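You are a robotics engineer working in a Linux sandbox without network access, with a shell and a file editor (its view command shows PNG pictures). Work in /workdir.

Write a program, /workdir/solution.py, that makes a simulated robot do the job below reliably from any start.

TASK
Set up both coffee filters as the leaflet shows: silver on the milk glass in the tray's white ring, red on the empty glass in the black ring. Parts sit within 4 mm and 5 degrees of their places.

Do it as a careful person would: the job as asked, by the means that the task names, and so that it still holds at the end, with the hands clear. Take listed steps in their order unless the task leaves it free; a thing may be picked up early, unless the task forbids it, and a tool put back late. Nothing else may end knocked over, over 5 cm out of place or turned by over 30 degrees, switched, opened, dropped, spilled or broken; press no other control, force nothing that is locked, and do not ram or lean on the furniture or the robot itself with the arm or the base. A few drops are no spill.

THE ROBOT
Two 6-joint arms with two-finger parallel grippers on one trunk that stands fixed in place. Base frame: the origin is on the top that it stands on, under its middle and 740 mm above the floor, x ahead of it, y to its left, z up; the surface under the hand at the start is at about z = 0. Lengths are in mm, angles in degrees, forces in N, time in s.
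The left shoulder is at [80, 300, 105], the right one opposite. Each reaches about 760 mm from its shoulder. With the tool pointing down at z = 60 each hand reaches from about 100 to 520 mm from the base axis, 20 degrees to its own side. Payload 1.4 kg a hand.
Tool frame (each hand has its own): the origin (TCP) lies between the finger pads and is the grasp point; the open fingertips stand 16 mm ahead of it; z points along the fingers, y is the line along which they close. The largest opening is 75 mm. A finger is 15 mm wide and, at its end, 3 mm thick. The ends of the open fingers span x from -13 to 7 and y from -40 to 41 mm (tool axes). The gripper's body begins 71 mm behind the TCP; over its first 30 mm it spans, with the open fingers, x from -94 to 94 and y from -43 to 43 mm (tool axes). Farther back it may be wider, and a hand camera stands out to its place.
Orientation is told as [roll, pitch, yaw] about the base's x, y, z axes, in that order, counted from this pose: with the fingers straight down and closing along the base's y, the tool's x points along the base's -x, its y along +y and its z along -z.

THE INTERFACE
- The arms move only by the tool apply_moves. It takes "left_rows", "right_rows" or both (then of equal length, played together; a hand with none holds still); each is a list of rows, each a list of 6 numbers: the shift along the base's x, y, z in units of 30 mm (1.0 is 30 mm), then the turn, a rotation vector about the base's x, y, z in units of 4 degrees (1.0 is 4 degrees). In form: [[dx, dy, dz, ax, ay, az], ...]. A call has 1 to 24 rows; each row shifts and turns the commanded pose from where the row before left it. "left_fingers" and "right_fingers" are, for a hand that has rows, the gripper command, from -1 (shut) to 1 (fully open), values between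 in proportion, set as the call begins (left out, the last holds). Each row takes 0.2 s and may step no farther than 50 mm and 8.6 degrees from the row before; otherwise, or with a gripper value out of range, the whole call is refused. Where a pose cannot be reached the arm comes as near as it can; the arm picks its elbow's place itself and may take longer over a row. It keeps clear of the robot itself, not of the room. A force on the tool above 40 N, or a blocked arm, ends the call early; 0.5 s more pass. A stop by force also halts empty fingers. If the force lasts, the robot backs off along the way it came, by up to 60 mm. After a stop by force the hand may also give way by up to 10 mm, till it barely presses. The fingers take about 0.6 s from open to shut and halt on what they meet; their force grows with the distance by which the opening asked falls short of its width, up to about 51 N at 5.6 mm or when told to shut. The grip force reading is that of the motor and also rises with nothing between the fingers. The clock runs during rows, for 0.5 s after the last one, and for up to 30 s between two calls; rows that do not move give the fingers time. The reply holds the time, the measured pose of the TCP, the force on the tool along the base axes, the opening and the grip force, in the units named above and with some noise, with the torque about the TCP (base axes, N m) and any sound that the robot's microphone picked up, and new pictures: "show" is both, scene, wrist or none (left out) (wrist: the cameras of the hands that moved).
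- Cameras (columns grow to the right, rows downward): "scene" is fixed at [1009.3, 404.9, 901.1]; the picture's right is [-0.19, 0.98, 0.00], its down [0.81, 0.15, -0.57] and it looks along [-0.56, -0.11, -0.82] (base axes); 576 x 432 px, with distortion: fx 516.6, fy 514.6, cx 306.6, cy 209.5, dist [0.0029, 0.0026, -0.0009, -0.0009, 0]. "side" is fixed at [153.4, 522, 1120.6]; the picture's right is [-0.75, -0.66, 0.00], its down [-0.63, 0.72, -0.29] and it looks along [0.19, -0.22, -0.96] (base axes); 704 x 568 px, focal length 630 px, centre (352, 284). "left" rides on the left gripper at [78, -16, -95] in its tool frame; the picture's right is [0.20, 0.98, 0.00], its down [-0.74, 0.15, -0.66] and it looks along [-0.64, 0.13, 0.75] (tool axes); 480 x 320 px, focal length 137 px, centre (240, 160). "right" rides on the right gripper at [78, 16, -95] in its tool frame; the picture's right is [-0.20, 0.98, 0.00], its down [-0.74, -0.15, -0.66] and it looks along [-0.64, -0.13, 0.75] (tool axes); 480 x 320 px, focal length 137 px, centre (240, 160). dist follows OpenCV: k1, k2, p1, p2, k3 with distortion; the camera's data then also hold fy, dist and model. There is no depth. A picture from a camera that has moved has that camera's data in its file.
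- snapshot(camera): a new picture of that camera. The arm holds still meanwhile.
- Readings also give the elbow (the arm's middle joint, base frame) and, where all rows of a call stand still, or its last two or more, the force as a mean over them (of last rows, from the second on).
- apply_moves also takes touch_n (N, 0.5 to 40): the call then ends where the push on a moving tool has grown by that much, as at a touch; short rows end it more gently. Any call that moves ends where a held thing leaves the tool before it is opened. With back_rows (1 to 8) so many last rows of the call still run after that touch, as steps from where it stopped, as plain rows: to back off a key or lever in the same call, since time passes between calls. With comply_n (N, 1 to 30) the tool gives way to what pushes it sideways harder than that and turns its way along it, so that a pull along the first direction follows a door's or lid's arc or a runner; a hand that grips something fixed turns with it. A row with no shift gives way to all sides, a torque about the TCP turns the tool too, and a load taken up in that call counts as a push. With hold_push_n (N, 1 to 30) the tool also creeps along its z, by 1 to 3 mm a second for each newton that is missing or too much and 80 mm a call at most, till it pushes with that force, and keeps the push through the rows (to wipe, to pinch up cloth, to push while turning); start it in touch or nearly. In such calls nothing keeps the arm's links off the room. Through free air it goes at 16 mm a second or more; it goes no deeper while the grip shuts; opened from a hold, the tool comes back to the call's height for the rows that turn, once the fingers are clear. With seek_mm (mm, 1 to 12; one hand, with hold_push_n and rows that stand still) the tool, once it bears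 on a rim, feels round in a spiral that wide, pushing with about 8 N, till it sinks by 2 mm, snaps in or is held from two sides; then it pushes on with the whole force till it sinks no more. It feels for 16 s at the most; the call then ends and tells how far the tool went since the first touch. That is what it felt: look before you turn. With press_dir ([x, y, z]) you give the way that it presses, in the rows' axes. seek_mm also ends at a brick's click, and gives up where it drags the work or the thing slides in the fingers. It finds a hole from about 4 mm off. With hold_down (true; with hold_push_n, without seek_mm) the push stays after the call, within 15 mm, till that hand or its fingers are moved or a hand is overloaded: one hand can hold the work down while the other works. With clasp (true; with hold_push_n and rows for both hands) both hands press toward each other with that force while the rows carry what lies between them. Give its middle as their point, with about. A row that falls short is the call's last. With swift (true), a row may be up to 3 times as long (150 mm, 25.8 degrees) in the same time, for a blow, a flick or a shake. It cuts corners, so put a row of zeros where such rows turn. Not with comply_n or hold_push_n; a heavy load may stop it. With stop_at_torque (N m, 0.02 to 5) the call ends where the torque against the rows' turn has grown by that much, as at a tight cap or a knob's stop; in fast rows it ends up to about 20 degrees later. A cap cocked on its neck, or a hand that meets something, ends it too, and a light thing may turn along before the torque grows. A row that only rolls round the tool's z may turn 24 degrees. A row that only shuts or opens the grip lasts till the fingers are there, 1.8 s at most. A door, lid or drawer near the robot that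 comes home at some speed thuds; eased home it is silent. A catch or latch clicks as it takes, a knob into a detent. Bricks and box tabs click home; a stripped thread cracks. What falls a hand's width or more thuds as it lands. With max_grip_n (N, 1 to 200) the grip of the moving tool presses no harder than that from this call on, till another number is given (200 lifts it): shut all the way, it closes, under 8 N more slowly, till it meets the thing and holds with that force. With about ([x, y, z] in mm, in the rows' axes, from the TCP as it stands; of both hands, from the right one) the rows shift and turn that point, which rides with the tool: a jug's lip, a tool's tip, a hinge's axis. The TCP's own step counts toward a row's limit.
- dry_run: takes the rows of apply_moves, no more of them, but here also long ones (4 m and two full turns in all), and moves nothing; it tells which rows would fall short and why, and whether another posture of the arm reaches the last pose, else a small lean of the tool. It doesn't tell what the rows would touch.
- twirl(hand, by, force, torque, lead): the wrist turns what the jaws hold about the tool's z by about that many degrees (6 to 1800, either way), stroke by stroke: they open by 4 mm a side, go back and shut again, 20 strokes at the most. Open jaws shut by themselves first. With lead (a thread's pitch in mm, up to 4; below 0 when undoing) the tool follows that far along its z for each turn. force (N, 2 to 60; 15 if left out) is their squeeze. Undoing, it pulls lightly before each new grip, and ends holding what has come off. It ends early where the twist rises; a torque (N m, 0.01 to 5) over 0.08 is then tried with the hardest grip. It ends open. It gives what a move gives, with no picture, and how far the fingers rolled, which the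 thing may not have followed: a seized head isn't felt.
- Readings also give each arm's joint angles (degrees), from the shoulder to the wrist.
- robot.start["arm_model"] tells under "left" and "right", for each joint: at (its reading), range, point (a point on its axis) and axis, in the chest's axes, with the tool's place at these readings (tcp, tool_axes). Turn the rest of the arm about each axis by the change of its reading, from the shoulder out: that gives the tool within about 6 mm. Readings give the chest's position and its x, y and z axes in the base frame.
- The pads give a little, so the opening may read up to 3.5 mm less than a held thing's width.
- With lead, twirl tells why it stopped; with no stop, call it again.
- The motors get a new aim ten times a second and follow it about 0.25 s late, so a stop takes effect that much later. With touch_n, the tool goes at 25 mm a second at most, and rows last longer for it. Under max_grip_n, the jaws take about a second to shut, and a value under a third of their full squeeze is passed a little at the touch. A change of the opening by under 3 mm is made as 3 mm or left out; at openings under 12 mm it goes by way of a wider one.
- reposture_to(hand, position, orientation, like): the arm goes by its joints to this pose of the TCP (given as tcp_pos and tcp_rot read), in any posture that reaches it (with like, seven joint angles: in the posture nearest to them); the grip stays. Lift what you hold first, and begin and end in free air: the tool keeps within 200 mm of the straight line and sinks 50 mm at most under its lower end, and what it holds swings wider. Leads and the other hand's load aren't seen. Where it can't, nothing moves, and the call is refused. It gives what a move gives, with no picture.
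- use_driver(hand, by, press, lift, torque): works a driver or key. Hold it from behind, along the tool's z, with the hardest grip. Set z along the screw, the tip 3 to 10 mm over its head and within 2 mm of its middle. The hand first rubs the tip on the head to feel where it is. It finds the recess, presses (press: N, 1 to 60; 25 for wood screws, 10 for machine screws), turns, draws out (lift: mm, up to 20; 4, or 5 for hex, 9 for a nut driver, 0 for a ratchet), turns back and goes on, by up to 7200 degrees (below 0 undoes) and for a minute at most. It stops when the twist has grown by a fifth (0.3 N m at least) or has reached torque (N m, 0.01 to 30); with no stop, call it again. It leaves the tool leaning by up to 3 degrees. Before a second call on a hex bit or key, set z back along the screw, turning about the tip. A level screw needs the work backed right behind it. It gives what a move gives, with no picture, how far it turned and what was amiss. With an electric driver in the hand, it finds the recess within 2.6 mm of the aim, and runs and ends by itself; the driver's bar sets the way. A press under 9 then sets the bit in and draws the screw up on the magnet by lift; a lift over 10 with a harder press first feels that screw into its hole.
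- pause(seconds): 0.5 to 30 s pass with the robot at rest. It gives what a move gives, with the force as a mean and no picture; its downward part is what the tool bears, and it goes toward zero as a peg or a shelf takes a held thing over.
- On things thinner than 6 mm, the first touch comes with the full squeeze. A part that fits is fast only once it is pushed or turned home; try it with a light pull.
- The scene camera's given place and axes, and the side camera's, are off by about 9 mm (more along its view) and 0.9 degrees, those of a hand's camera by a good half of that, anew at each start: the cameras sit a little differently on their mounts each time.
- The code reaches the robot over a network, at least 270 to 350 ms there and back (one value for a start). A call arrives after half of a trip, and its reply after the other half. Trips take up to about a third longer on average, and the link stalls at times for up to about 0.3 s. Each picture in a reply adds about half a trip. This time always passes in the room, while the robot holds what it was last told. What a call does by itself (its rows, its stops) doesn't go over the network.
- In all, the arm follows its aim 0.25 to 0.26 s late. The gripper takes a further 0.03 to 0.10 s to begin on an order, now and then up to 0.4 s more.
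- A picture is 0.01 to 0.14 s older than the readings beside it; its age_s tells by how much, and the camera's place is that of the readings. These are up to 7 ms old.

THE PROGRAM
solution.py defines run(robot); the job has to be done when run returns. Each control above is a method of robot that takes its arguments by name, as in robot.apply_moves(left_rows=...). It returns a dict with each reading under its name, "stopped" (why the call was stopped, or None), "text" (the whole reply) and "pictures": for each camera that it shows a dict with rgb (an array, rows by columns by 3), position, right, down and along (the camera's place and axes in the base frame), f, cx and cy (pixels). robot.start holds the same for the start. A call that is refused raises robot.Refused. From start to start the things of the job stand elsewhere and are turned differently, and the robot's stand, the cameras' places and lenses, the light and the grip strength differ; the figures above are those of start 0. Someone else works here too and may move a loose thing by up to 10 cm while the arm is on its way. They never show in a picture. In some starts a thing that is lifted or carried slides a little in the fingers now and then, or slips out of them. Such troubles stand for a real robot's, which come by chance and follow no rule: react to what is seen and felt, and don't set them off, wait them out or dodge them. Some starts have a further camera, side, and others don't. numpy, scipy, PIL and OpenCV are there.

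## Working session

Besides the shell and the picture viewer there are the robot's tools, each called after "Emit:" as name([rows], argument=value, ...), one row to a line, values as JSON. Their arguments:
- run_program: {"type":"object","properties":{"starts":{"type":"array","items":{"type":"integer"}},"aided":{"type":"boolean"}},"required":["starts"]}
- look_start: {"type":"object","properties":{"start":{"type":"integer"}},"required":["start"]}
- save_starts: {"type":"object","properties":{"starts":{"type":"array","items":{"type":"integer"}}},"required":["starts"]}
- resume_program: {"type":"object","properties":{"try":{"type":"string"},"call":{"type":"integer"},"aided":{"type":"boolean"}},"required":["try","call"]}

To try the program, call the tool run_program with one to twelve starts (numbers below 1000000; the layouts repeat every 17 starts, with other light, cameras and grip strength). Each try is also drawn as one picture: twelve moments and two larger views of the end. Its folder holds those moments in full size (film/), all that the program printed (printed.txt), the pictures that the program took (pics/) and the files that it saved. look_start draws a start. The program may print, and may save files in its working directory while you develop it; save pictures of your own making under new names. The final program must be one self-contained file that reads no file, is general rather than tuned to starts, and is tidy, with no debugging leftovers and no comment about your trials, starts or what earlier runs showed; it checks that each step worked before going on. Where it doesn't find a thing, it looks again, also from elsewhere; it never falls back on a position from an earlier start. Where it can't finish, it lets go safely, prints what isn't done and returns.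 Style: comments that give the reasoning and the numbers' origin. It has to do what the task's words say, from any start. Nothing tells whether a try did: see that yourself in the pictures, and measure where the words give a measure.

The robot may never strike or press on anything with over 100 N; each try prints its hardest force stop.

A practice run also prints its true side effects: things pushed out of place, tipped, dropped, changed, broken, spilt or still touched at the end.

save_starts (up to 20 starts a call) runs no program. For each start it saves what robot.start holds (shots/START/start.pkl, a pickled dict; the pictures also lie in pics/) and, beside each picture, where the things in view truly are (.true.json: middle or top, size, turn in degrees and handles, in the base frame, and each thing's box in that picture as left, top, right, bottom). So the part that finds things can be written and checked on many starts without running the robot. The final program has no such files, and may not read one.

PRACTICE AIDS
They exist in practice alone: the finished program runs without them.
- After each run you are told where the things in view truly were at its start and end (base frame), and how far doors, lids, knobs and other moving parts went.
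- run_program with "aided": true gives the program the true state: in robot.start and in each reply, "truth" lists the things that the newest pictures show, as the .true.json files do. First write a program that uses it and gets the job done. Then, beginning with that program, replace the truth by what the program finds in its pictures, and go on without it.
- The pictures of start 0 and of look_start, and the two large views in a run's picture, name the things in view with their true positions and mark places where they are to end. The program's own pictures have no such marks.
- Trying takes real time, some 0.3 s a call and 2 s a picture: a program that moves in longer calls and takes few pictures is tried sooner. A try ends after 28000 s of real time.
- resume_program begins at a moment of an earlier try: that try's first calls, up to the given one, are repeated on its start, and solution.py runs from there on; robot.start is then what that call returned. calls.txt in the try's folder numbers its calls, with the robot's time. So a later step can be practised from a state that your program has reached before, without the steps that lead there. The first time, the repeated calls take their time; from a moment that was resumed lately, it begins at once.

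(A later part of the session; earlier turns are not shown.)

```bash
cd /workdir && ls -la . src dev && cat src/a_kin.py
```

```text
.:
total 44
drwxr-xr-x  9 agent agent 4096 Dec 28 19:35 .
drwxr-xr-x 22 root  root  4096 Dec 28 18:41 ..
drwxr-xr-x  3 agent agent 4096 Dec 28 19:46 dev
drwxr-xr-x  2 agent agent 4096 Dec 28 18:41 pics
drwxr-xr-x 18 agent agent 4096 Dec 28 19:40 runs
drwxr-xr-x 19 agent agent 4096 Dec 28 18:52 shots
-rw-r--r--  1 agent agent   64 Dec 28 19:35 solution.py
drwxr-xr-x  3 agent agent 4096 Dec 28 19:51 src
drwxr-xr-x  3 agent agent 4096 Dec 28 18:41 start0
drwxr-xr-x  2 agent agent 4096 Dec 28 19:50 tmp

dev:
total 84
drwxr-xr-x 3 agent agent 4096 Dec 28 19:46 .
drwxr-xr-x 9 agent agent 4096 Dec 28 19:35 ..
drwxr-xr-x 2 agent agent 4096 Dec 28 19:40 __pycache__
-rw-r--r-- 1 agent agent 1623 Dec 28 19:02 ba.py
-rw-r--r-- 1 agent agent 7093 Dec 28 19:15 ba2.py
-rw-r--r-- 1 agent agent 1975 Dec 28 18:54 base0.py
-rw-r--r-- 1 agent agent 1153 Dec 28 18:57 coll0.py
-rw-r--r-- 1 agent agent 1171 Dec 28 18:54 e1.py
-rw-r--r-- 1 agent agent 1643 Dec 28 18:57 e2.py
-rw-r--r-- 1 agent agent 2041 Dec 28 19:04 e3.py
-rw-r--r-- 1 agent agent 1019 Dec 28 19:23 e4.py
-rw-r--r-- 1 agent agent 3521 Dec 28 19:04 ex.py
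-rw-r--r-- 1 agent agent 4635 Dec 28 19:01 geo.py
-rw-r--r-- 1 agent agent 1841 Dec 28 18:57 kin.py
-rw-r--r-- 1 agent agent 1361 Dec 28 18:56 kin0.py
-rw-r--r-- 1 agent agent 3263 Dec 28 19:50 lib.py
-rw-r--r-- 1 agent agent  591 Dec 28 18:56 mont.py
-rw-r--r-- 1 agent agent  655 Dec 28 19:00 rect.py
-rw-r--r-- 1 agent agent 1656 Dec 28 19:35 s1.py

src:
total 56
drwxr-xr-x 3 agent agent  4096 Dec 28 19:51 .
drwxr-xr-x 9 agent agent  4096 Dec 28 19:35 ..
drwxr-xr-x 2 agent agent  4096 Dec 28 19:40 __pycache__
-rw-r--r-- 1 agent agent  8043 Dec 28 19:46 a_kin.py
-rw-r--r-- 1 agent agent 18399 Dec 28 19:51 b_see.py
-rw-r--r-- 1 agent agent  6277 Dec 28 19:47 c_map.py
-rw-r--r-- 1 agent agent  7882 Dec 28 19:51 d_room.py
"""Sets up two Vietnamese coffee filters on their glasses, guided by the hand cameras."""
from functools import lru_cache
from types import SimpleNamespace

import cv2
import numpy as np
from scipy.optimize import linear_sum_assignment
from scipy.spatial.transform import Rotation

# ---------------------------------------------------------------------------------------
# The arms.  Lengths are in mm and angles in degrees; link lengths are those of arm_model.
# ---------------------------------------------------------------------------------------
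SIDE = {'left': 1, 'right': -1}
LIMITS = np.array([[-145, 170], [-85, 115], [22, 172], [-85, 85], [5, 175], [-114, 114]])
UPPER_ARM, FOREARM = 264.0, np.array([245.0, 0, 60])
WRIST, HAND = np.array([0, 0, -74.0]), np.array([-44, 0, -166.3])
DOWN = np.diag([-1.0, 1, -1])           # the tool's axes with the fingers straight down
UP = np.array([0.0, 0, 1])


def turn(axis, angle):
    """Rotation matrices about x, y or z (0, 1, 2) for any array of angles."""
    angle = np.radians(angle)
    i, j = (axis + 1) % 3, (axis + 2) % 3
    m = np.zeros(np.shape(angle) + (3, 3))
    m[..., axis, axis] = 1
    m[..., i, i] = m[..., j, j] = np.cos(angle)
    m[..., j, i] = np.sin(angle)
    m[..., i, j] = -np.sin(angle)
    return m


def twist(small):
    """Rotation matrices for small turns about x, y and z."""
    return turn(0, small[..., 0]) @ turn(1, small[..., 1]) @ turn(2, small[..., 2])


def apply(matrix, vector):
    return (matrix @ np.asarray(vector, float)[..., None])[..., 0]


def norm(vector):
    return np.linalg.norm(vector, axis=-1)


def unit(vector):
    return vector / np.maximum(norm(vector), 1e-9)[..., None]


def bearing(vector):
    return np.degrees(np.arctan2(vector[..., 1], vector[..., 0]))


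def attitude(heading, tilt, roll=0.0):
    """Tool axes with the fingers raised by tilt from straight down, toward heading."""
    return turn(2, heading) @ turn(1, -np.asarray(tilt)) @ turn(2, roll) @ DOWN


def foot(side):
    return np.array([60.0, 300.0 * side, 0.0])


def forward(side, q):
    """TCP, tool axes, and a point on and the direction of each joint's axis."""
    q = np.moveaxis(np.asarray(q, float), -1, 0)
    swing = turn(2, -side * q[0])
    shoulder = foot(side) + swing @ [20, 0, 105]
    elbow = shoulder + swing @ turn(1, q[1]) @ [0, 0, UPPER_ARM]
    wrist = elbow + swing @ turn(1, q[1] + q[2] - 90) @ FOREARM
    pitch = swing @ turn(1, q[1] + q[2] + q[3] - 180)
    knuckle = wrist + pitch @ WRIST
    hand = pitch @ turn(0, side * (q[4] - 90)) @ turn(2, side * q[5])
    across = swing[..., 1]
    points = np.stack([0 * elbow + foot(side), shoulder, elbow, wrist, knuckle, knuckle], -2)
    axes = np.stack([-side * swing[..., 2], across, across, across,
                     side * pitch[..., 0], side * hand[..., 2]], -2)
    return knuckle + hand @ HAND, hand @ DOWN, points, axes


def inverse(side, position, axes):
    """Joint angles (elbow up) for a tool pose; NaN where the arm is too short."""
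    hand = axes @ DOWN
    knuckle = position - hand @ HAND - foot(side)
    swing = bearing(knuckle)
    m = turn(2, -swing) @ hand
    pitch = np.arctan2(m[..., 0, 2], m[..., 2, 2])
    out = norm(knuckle[..., :2]) - 20 - WRIST[2] * np.sin(pitch)
    up = knuckle[..., 2] - 105 - WRIST[2] * np.cos(pitch)
    fore = norm(FOREARM)
    cosine = (out ** 2 + up ** 2 - UPPER_ARM ** 2 - fore ** 2) / (2 * UPPER_ARM * fore)
    bend = np.arccos(np.where(np.abs(cosine) < 1, cosine, np.nan))
    lift = np.arctan2(out, up) - np.arctan2(fore * np.sin(bend), UPPER_ARM + fore * cosine)
    elbow = bend + np.arctan2(FOREARM[2], FOREARM[0])
    return np.degrees(np.stack([
        -side * np.radians(swing), lift, elbow, pitch + np.pi - lift - elbow,
        np.pi / 2 - side * np.arcsin(np.clip(m[..., 1, 2], -1, 1)),
        side * np.arctan2(m[..., 1, 0], m[..., 1, 1])], -1))


def in_range(q):
    return np.all((q > LIMITS[:, 0]) & (q < LIMITS[:, 1]), axis=-1)


def gravity_load(side, q):
    """Torque of the links' weights about each joint (N m), from rough link masses (kg)."""
    _, tool, points, axes = forward(side, q)
    p = np.moveaxis(points, -2, 0)
    links = [((p[1] + p[2]) / 2, 1.47), ((p[2] + p[3]) / 2, 0.98), (0.3 * p[3] + 0.7 * p[4], 0.47),
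             (p[4] + 20 * tool[..., 2], 0.4), (p[4] + 75 * tool[..., 2], 0.5)]
    load = np.zeros(np.shape(q))
    for last, (centre, mass) in enumerate(links, 1):
        torque = np.cross(centre[..., None, :] - points, [0, 0, -9.81e-3 * mass])
        load[..., :last + 1] += (torque * axes).sum(-1)[..., :last + 1]
    return load


# The readings come from the motors, so the true pose differs from them.  The difference is
# described by the numbers below, which are fitted to the pictures while the job is done.
# Each row: what it is, its usual value and its spread, both measured on this kind of arm.
OFFSET, SHIFT, LEAN = slice(0, 6), slice(6, 9), slice(9, 12)
CAMERA_SHIFT, CAMERA_TURN, SAG, PLAY = slice(12, 15), slice(15, 18), slice(18, 24), slice(24, 30)
USUAL, SPREAD = np.hstack([
    [[0] * 6, [0.5, 0.6, 0.6, 3, 2.5, 2.5]],                            # zero of each joint
    [[0] * 3, [15] * 3],                                                # place of the foot
    [[0, -0.9, 0], [0.4, 0.4, 0.3]],                                    # lean of the foot
    [[0] * 3, [4] * 3],                                                 # camera on its mount
    [[0] * 3, [0.4] * 3],
    [[0, 0.05, 0.04, 0.4, 0.3, 0], [0.001, 0.03, 0.03, 0.2, 0.2, 0.001]],   # degrees per N m
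    [[0.15, 0.03, 0.02, 0.02, 0.06, 0.07], [0.07, 0.03, 0.03, 0.04, 0.05, 0.05]]])  # gear play


class Arm:
    """What is known of one arm: its errors, and where it was last sent and last read."""

    def __init__(self, name):
        self.name, self.side = name, SIDE[name]
        self.errors = USUAL.copy()
        self.mount = np.array([78, -16 * self.side, -95.3])      # the camera, in tool axes
        along = unit(np.array([-0.6428, 0.1335 * self.side, 0.7544]))
        right = unit(np.cross(along, UP))
        self.lens = np.array([right, np.cross(along, right), along])
        self.q = self.aim = None
        self.width = 75.0
        self.friction = np.array([0.4, 0.85, 0.85, 0.7, 0.55, 0.55])   # dead band of each joint
        self.held = None

    def true_joints(self, q, slack=0.0, errors=None):
        e = self.errors if errors is None else errors
        return q + e[..., OFFSET] + e[..., SAG] * gravity_load(self.side, q) + e[..., PLAY] * slack

    def stand(self, points, errors=None):
        """Moves points from where the foot is said to stand to where it does."""
        e = self.errors if errors is None else errors
        return foot(self.side) + e[..., SHIFT] + apply(twist(e[..., LEAN]), points - foot(self.side))

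    def tool(self, q, slack=0.0, errors=None):
        """True TCP and tool axes at readings q; slack is the side each gear's play lies on."""
        e = self.errors if errors is None else errors
        position, axes = forward(self.side, self.true_joints(q, slack, e))[:2]
        return self.stand(position, e), twist(e[..., LEAN]) @ axes

    def camera(self, q, slack=0.0, errors=None):
        """True place of the camera, and its right, down and along as rows."""
        e = self.errors if errors is None else errors
        position, axes = self.tool(q, slack, e)
        lens = self.lens @ np.swapaxes(axes @ twist(e[..., CAMERA_TURN]), -1, -2)
        return position + apply(axes, self.mount + e[..., CAMERA_SHIFT]), lens

    def joints_for(self, position, axes):
        """The readings at which the tool truly has this pose."""
        back = twist(self.errors[LEAN]).T
        position = foot(self.side) + apply(back, position - foot(self.side) - self.errors[SHIFT])
        true = inverse(self.side, position, back @ axes)
        q = true - self.errors[OFFSET]
        return q + true - self.true_joints(q)

    @property
    def slack(self):
        return np.clip((self.q - self.aim) / 0.3, -1, 1)
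```

```bash
cd /workdir && cat src/b_see.py
```

```text
# ---------------------------------------------------------------------------------------
# The parts.  All are bodies of revolution; points are (radius, height above the underside),
# measured in close pictures.
# ---------------------------------------------------------------------------------------
NEAR, FAR, ALL = 1, -1, 0


class Shape:
    """section: the solid's cross-section; circles: the edges that show, with the half that
    does; walls: mantles that give a straight outline; spots: where which colour lies, as
    (colour, radius, height, angle to either side of the camera's direction)."""

    def __init__(self, section, circles, walls, spots, clear=False):
        self.section, self.circles, self.walls, self.spots = np.array(section, float), circles, walls, spots
        self.radius, self.height = self.section.max(0)
        self.middle = np.mean([z for _, z, _ in circles])
        solid = np.zeros((400, 240), np.uint8)                       # cells of 0.25 mm
        if not clear:
            cv2.fillPoly(solid, [np.int32(self.section * 64)], 1, shift=4)
        self.solid = cv2.erode(solid, np.ones((3, 3), np.uint8))

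    def hides(self, points, eye):
        """Whether the part lies between these points and the eye (in its own frame)."""
        steps = points[:, None] + unit(eye - points)[:, None] * np.arange(1.0, 100)[:, None]
        r, z = norm(steps[..., :2]) * 4, steps[..., 2] * 4
        return self.solid[np.int32(np.clip(z, 0, 399)), np.int32(np.clip(r, 0, 239))].any(1)

    def outline(self, eye, count):
        """Points and tangents of the edges that show from the eye."""
        facing, away = np.arctan2(eye[1], eye[0]), norm(eye[:2])
        points, tangents = [], []
        for r, z, half in self.circles:
            n = count if r > 15 else count // 3
            a = (np.arange(n) + 0.5) * 2 * np.pi / n
            a = facing + a[half * (np.cos(a) * away - r) >= 0]
            points.append(np.c_[r * np.cos(a), r * np.sin(a), z + 0 * a])
            tangents.append(np.c_[-np.sin(a), np.cos(a), 0 * a])
        for r0, z0, r1, z1 in self.walls:
            slope = (r1 - r0) / (z1 - z0)
            graze = (r0 + slope * (eye[2] - z0)) / away
            n = max(2, int((z1 - z0) * count / 200))
            z = z0 + (np.arange(n) + 0.5) * (z1 - z0) / n
            for a in facing + np.arccos(graze) * np.array([1, -1]) if abs(graze) < 1 else ():
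                out = np.array([np.cos(a), np.sin(a), 0])
                points.append(np.outer(r0 + slope * (z - z0), out) + np.outer(z, UP))
                tangents.append(np.tile(slope * out + UP, (n, 1)))
        points, tangents = np.vstack(points), np.vstack(tangents)
        shown = ~self.hides(points, eye)
        return points[shown], tangents[shown]


def circle(radius, height, angles):
    angles = np.radians(angles)
    return np.c_[radius * np.cos(angles), radius * np.sin(angles), height + 0 * angles]


def glass(filling):
    milk = [(23.2, 28, ALL)] if filling == 'milk' else []
    return Shape([(0, 0), (24.1, 0), (29, 82), (0, 82)],
                 [(29, 82, ALL), (26.2, 82, ALL), (28.4, 73, NEAR), (28.7, 77, NEAR), (24.1, 0, NEAR)] + milk,
                 [(24.1, 0, 29, 82)], [(filling, 10, 28, 150), ('band', 28.5, 75, 50), ('table', 35, 0, 90)], True)


def ring(colour):
    return Shape([(28.6, 0), (32, 0), (32, 10), (28.6, 10)],
                 [(32, 0, ALL), (32, 10, ALL), (28.6, 10, ALL), (28.6, 0, ALL)], [],
                 [(colour, 30.3, 9, 160), ('wood', 43, 0, 110), ('wood', 0, 2, 0)])


def filter_parts(colour, paint, wall):
    saucer = Shape([(0, 0), (24, 0), (24, 7), (42, 7), (42, 9), (29.4, 9), (29.4, 18), (27.8, 18), (27.8, 8), (0, 8)],
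                   [(42, 7, NEAR), (42, 9, FAR), (29.4, 9, ALL), (29.4, 18, ALL), (27.8, 18, ALL), (27.8, 8, ALL)],
                   [(29.4, 9, 29.4, 18)], [(paint, 36, 9, 120), (paint, 10, 14, 150), ('table', 52, 0, 110)])
    chamber = Shape([(0, 0), (24.6, 0), (25, 52), (23.8, 52), (23.8, 16.4), (0, 16.4)],
                    [(24.6, 0, ALL), (25.9, 52, FAR), (23.8, 52, ALL), (23.8, 16.4, ALL)],
                    [(24.7, 0, 25, 52)], [(wall, 25, 24, 50), ('dark', 10, 52, 150), ('table', 35, 0, 90)])
    tamper = Shape([(0, 0), (22.7, 0), (22.7, 2), (2.9, 2), (2.9, 25), (5.9, 25), (5.9, 38), (0, 38)],
                   [(22.7, 0, NEAR), (22.7, 2, FAR), (5.4, 38, FAR)], [(2.9, 2, 2.9, 25), (5.9, 25, 5.9, 38)],
                   [(paint, 15, 2, 140), (wall, 0, 32, 0), ('table', 31, 0, 120)])
    lid = Shape([(0, 0), (22, 0), (22, 7), (28.4, 7), (28.4, 8.3), (6.9, 13), (6.9, 31), (0, 31)],
                [(28.4, 7.5, NEAR), (28.4, 8.3, FAR), (5.9, 13, NEAR), (5.9, 31, FAR)], [(6.9, 13, 6.9, 31)],
                [(paint, 21, 10, 120), ('black', 0, 25, 0), ('table', 38, 0, 110)])
    return {f'{colour} {kind}': shape for kind, shape in
            (('saucer', saucer), ('chamber', chamber), ('tamper', tamper), ('lid', lid))}


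PARTS = {'milk glass': glass('milk'), 'empty glass': glass('clear'),
         **filter_parts('silver', 'pale', 'steel'), **filter_parts('red', 'red', 'red')}
RINGS = {'white ring': ring('white'), 'black ring': ring('black')}
SHAPES = {**PARTS, **RINGS}
TRAY_FLOOR = 9.5

# Colours are told from that of the table top, which takes out each camera's cast and gain:
# ranges of log(red / green), log(blue / green) and log(green), less the table's.
COLOURS = {'table': [(-9, 0.15), (-0.15, 9), (-9, 9)], 'red': [(0.9, 9), (-9, 9), (-9, 9)],
           'pale': [(0.27, 0.65), (-0.18, 9), (-0.4, 9)], 'steel': [(0.15, 0.75), (-0.3, 9), (-9, 9)],
           'dark': [(0.28, 9), (-9, 9), (-9, -0.3)], 'black': [(0.2, 0.85), (-0.22, 9), (-9, -0.4)],
           'white': [(0.25, 0.6), (-0.15, 9), (0, 9)], 'wood': [(0.5, 1.0), (-9, -0.16), (-9, 9)],
           'milk': [(0.27, 0.6), (-0.25, -0.08), (0, 9)], 'band': [(-9, 0.35), (-9, -0.1), (-9, -0.1)],
           'clear': [(0.12, 0.5), (-0.09, 9), (-0.3, 0.3)], 'paper': [(0.35, 0.65), (-0.16, 9), (0.05, 9)]}


def likeness(tint, colour):
    """1 within the colour's ranges, fading out beyond them."""
    low, high = np.float32(COLOURS[colour]).T
    beyond = np.maximum(np.maximum(low - tint, tint - high), 0) / np.float32([0.08, 0.05, 0.15])
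    return np.exp(-0.5 * (beyond ** 2).sum(-1))


@lru_cache(None)
def template(name, elevation):
    """Outline and spots as seen from 250 mm along +x, so many degrees above the table."""
    shape = SHAPES[name]
    eye = turn(1, -elevation) @ [250, 0, 0] + shape.middle * UP
    spots = [(colour, circle(r, z, np.linspace(-spread, spread, 6 if r else 1)))
             for colour, r, z, spread in shape.spots]
    return *shape.outline(eye, 24), spots


def finger_corners(width):
    """Corners of both fingers in tool axes: wedges, straight on the camera's side."""
    corners = np.array([[7, 0, 16], [-5, 0, 16], [7, 3, 16], [-5, 3, 16], [7, 6, -2], [-41, 0, -20],
                        [-80, 0, -45], [-98, 0, -55], [-98, 20, -55], [7, 26, -42], [7, 26, -66], [7, 0, -66]])
    return [(corners + [0, width / 2, 0]) * [1, sign, 1] for sign in (1, -1)]


def box_corners(x, y, z):
    return np.array([[a, b, c] for a in x for b in y for c in z], float)


def sample(image, pixels, how=cv2.INTER_LINEAR):
    """Values of an image at an (n, m, 2) array of pixels; 0 outside it."""
    pixels = np.float32(np.clip(pixels, -9, 9999))
    return np.concatenate([cv2.remap(image, pixels[i:i + 30000], None, how) for i in range(0, len(pixels), 30000)])


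def raw_tint(rgb):
    log = np.log(cv2.GaussianBlur(np.float32(rgb), (0, 0), 0.6) + 6)
    return np.dstack([log[..., 0] - log[..., 1], log[..., 2] - log[..., 1], log[..., 1]])


class View:
    """One picture of a hand camera, with the means to find the parts in it."""

    def __init__(self, arm, picture):
        self.arm, self.slack, self.width = arm, arm.slack, arm.width
        axes = np.array([picture[key] for key in ('right', 'down', 'along')]).T @ arm.lens
        self.q = inverse(arm.side, picture['position'] - axes @ arm.mount, axes)
        self.f, self.centre = picture['f'], np.array([picture['cx'], picture['cy']]) - 0.5
        self.rgb, self.kept = picture['rgb'], {}
        self.place()

    def place(self):
        """Takes up the arm's newest calibration, and marks where the gripper is in the way."""
        self.eye, self.lens = self.arm.camera(self.q, self.slack)
        self.tcp, self.axes = self.arm.tool(self.q, self.slack)
        self.open = np.ones(self.rgb.shape[:2], np.float32)
        body = [box_corners((-98, 7), (-44, 44), (-56, -70)), box_corners((-75, -12), (-46, 46), (-60, -140))]
        for corners in finger_corners(self.width) + body:
            self.cover(self.tcp + corners @ self.axes.T)

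    def cover(self, points):
        """Leaves out the pixels of a convex body, and 3 more all round."""
        points = points[(points - self.eye) @ self.lens[2] > 5]
        if len(points) > 2:
            hull = cv2.convexHull(np.int32(np.clip(self.pixels(points), -5000, 5000) * 16))
            cv2.fillConvexPoly(self.open, hull, 0, shift=4)
            cv2.polylines(self.open, [hull], True, 0, 6, shift=4)

    def table_tint(self):
        """The table is the least red thing in the half of the picture that looks down."""
        tint = raw_tint(self.rgb)[:len(self.rgb) // 2].reshape(-1, 3)
        return np.median(tint[tint[:, 0] < np.percentile(tint[:, 0], 35)], axis=0)

    def develop(self, table):
        """Colours relative to the table, and each pixel's edge direction as a doubled angle."""
        own = self.table_tint()
        if abs(own[0] - table[0]) < 0.08:
            table = np.r_[table[:2], own[2]]                 # exposure differs between pictures
        self.tint = raw_tint(self.rgb) - np.float32(table)
        self.image = cv2.GaussianBlur(np.float32(self.rgb), (0, 0), 0.6) * np.float32(150 / np.exp(table[2]))
        smooth = cv2.GaussianBlur(self.image, (0, 0), 0.6)
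        gx, gy = (cv2.Sobel(smooth, -1, i, 1 - i, scale=1 / 8) for i in (1, 0))
        xx, yy, xy = (gx * gx).sum(2), (gy * gy).sum(2), (gx * gy).sum(2)
        self.grain = max(3.0, 2.5 * np.sqrt(np.percentile(xx + yy, 30)))
        self.edges = np.dstack([xx - yy, 2 * xy]) / np.float32(xx + yy + self.grain ** 2)[..., None]
        return self

    def pixels(self, points):
        seen = (points - self.eye) @ self.lens.T
        return seen[..., :2] / np.maximum(seen[..., 2:], 1) * self.f + self.centre

    def ground(self, pixels, height=0.0):
        """Where the rays of these pixels meet a level plane (far away if they do not)."""
        rays = np.c_[(pixels - self.centre) / self.f, np.ones(len(pixels))] @ self.lens
        return self.eye + rays * ((height - self.eye[2]) / np.minimum(rays[:, 2], -1e-3))[:, None]

    def shows(self, points):
        return sample(self.open, self.pixels(points)[:, None])[:, 0] > 0.5

    def across(self, points, tangents):
        """Pixels of outline points, and the outline's normals there."""
        pixels = self.pixels(points)
        return pixels, unit(self.pixels(points + 0.5 * tangents) - pixels)[..., ::-1] * [-1, 1]

    def agreement(self, pixels, normals):
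        """How well the picture's edges follow outlines (0 to 1), and what share is in view."""
        edges, seen = sample(self.edges, pixels), sample(self.open, pixels)
        x, y = normals[..., 0], normals[..., 1]
        total = (seen * (edges[..., 0] * (x * x - y * y) + edges[..., 1] * 2 * x * y)).sum(1)
        return total / np.maximum(seen.sum(1), 0.4 * seen.shape[1]), seen.mean(1)

    def scores(self, name, places, on_table=True):
        """How much the picture looks like this part upright at each place, and the share in view."""
        to_eye = self.eye - places - SHAPES[name].middle * UP
        elevations = np.int32(np.degrees(np.arcsin(unit(to_eye)[:, 2])) // 6 * 6 + 3)
        scores, shares = np.zeros((2, len(places)))
        for elevation in np.unique(elevations):
            points, tangents, spots = template(name, int(elevation))
            chosen = np.flatnonzero(elevations == elevation)
            facing = np.swapaxes(turn(2, bearing(to_eye[chosen])), 1, 2)
            colours = np.ones(len(chosen))
            for colour, spot in spots:
                if on_table or colour != 'table':
                    pixels = self.pixels(places[chosen, None] + spot @ facing)
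                    seen = sample(self.open, pixels)
                    match = (seen * likeness(sample(self.tint, pixels), colour)).sum(1)
                    colours *= np.sqrt(np.maximum((match + 0.1) / (seen.sum(1) + 0.15), 0.04))
            if len(places) > 1000:                    # in a wide search colour sifts first
                chosen, facing, colours = (a[colours > 0.3] for a in (chosen, facing, colours))
            if len(chosen):
                edges, shares[chosen] = self.agreement(*self.across(places[chosen, None] + points @ facing,
                                                                    tangents @ facing))
                scores[chosen] = np.maximum(edges, 0) * colours
        return scores, shares

    def best_near(self, name, place, reach, on_table=True):
        """The best place within reach of a guess, on a grid of about a pixel."""
        step = max(norm(place - self.eye) / self.f, reach / 25)
        steps = np.arange(-np.ceil(reach / step), np.ceil(reach / step) + 1) * step
        places = place + box_corners(steps, steps, [0])
        scores, shares = self.scores(name, places, on_table)
        best = np.argmax(scores * np.minimum(shares + 0.4, 1))
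        return places[best], scores[best], shares[best]

    def guesses(self, name, count=3):
        """The likeliest places for a part on all the table in view, up to 750 mm away."""
        rows, columns = self.open.shape
        pixels = box_corners(np.arange(0, columns, 2), np.arange(0, rows, 2), [0])[:, :2]
        middle = SHAPES[name].middle
        places = self.ground(pixels, middle + (TRAY_FLOOR if name in RINGS else 0))
        busy = cv2.blur(norm(self.edges), (25, 25))[::2, ::2].T.ravel() > 0.12
        places = places[busy & (norm(places - self.eye) < 750) & self.shows(places)] - middle * UP
        scores, shares = self.scores(name, places)
        scores, found = scores * np.minimum(shares + 0.2, 1), []
        while len(found) < count and len(places) and scores.max() > 0.12:
            place = places[np.argmax(scores)]
            scores[norm(places - place) < 50] = 0
            found.append(self.best_near(name, place, 6))
        return found

    def guessed(self, name):
        """The guesses, searched for once and then kept by their pixels as calibration improves."""
        middle = SHAPES[name].middle * UP
        if name not in self.kept:
            self.kept[name] = [(self.pixels(place + middle), (place + middle)[2], score, share)
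                               for place, score, share in self.guesses(name)]
        return [(self.ground(pixel[None], height)[0] - middle, score, share)
                for pixel, height, score, share in self.kept[name]]

    def nearest_edges(self, pixels, normals, reach):
        """Distance along each normal to the edge nearby, and whether there is one."""
        steps = np.arange(-reach - 0.5, reach + 0.6, 0.25)
        values = sample(self.image, pixels[:, None] + normals[:, None] * steps[:, None], cv2.INTER_LANCZOS4)
        slope, steps = norm(values[:, 2:] - values[:, :-2]) * 2, steps[1:-1]
        left, mid, right = slope[:, :-2], slope[:, 1:-1], slope[:, 2:]
        merit = ((mid > left) & (mid >= right)) * np.minimum(mid, 25) * np.exp(-1.4 * (steps[1:-1] / reach) ** 2)
        left, mid, right = (a[np.arange(len(a)), merit.argmax(1)] for a in (left, mid, right))
        shift = steps[1 + merit.argmax(1)] + 0.125 * (left - right) / np.minimum(left - 2 * mid + right, -1e-6)
        return shift, (merit.max(1) > 0) & (mid > self.grain)

    def fit(self, name, place, axis=UP, lean=1.5, shift=15.0, reaches=(2.0, 1.5, 1.0, 1.0)):
        """Fits a part's outline to the edges, from a guess that is good to about a pixel.

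        lean and shift are how far the axis and the place may be from the guess.  The result
        has the spread of the part's middle, which is widest along the line of sight."""
        shape = SHAPES[name]
        first = frame = frame_about(axis)
        start = middle = place + shape.middle * axis
        change, prior = np.zeros(5), np.array([shift] * 3 + [lean] * 2) ** -2.0
        count = int(np.clip(9000 / norm(middle - self.eye), 24, 72))
        for reach in reaches:
            points, tangents = shape.outline((self.eye - middle) @ frame + shape.middle * UP, count)
            arms = (points - shape.middle * UP) @ frame.T
            pixels, normals = self.across(middle + arms, tangents @ frame.T)
            seen = sample(cv2.erode(self.open, None, borderValue=0, iterations=2), pixels[:, None])[:, 0] > 0.5
            misses, found = self.nearest_edges(pixels, normals, reach)
            depth = np.maximum((middle + arms - self.eye) @ self.lens[2], 1)
            pull = np.c_[normals * self.f, -(normals * (pixels - self.centre)).sum(1)] @ self.lens / depth[:, None]
            slopes = np.c_[pull, np.radians(np.cross(arms, pull) @ first[:, :2])]
            step = np.zeros(5)
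            for _ in range(4):                       # edges are good to half a pixel, some are strays
                weights = seen * found / 0.5 ** 2 / (1 + ((misses - slopes @ step) / (0.4 * reach)) ** 2)
                information = slopes.T @ (slopes * weights[:, None]) + np.diag(prior)
                step = np.linalg.solve(information, slopes.T @ (weights * misses) - prior * change)
            change += step
            middle, frame = start + change[:3], first @ twist(np.r_[change[3:], 0])
        quality, share = self.agreement(pixels[None], normals[None])
        return SimpleNamespace(name=name, view=self, middle=middle, axis=frame[:, 2],
                               place=middle - shape.middle * frame[:, 2], quality=quality[0], share=share[0],
                               spread=np.linalg.inv(information)[:3, :3])


def frame_about(axis):
    """Axes whose z is the given one."""
    across = unit(np.cross(axis, np.eye(3)[np.argmin(np.abs(axis))]))
    return np.c_[across, np.cross(axis, across), axis]
```

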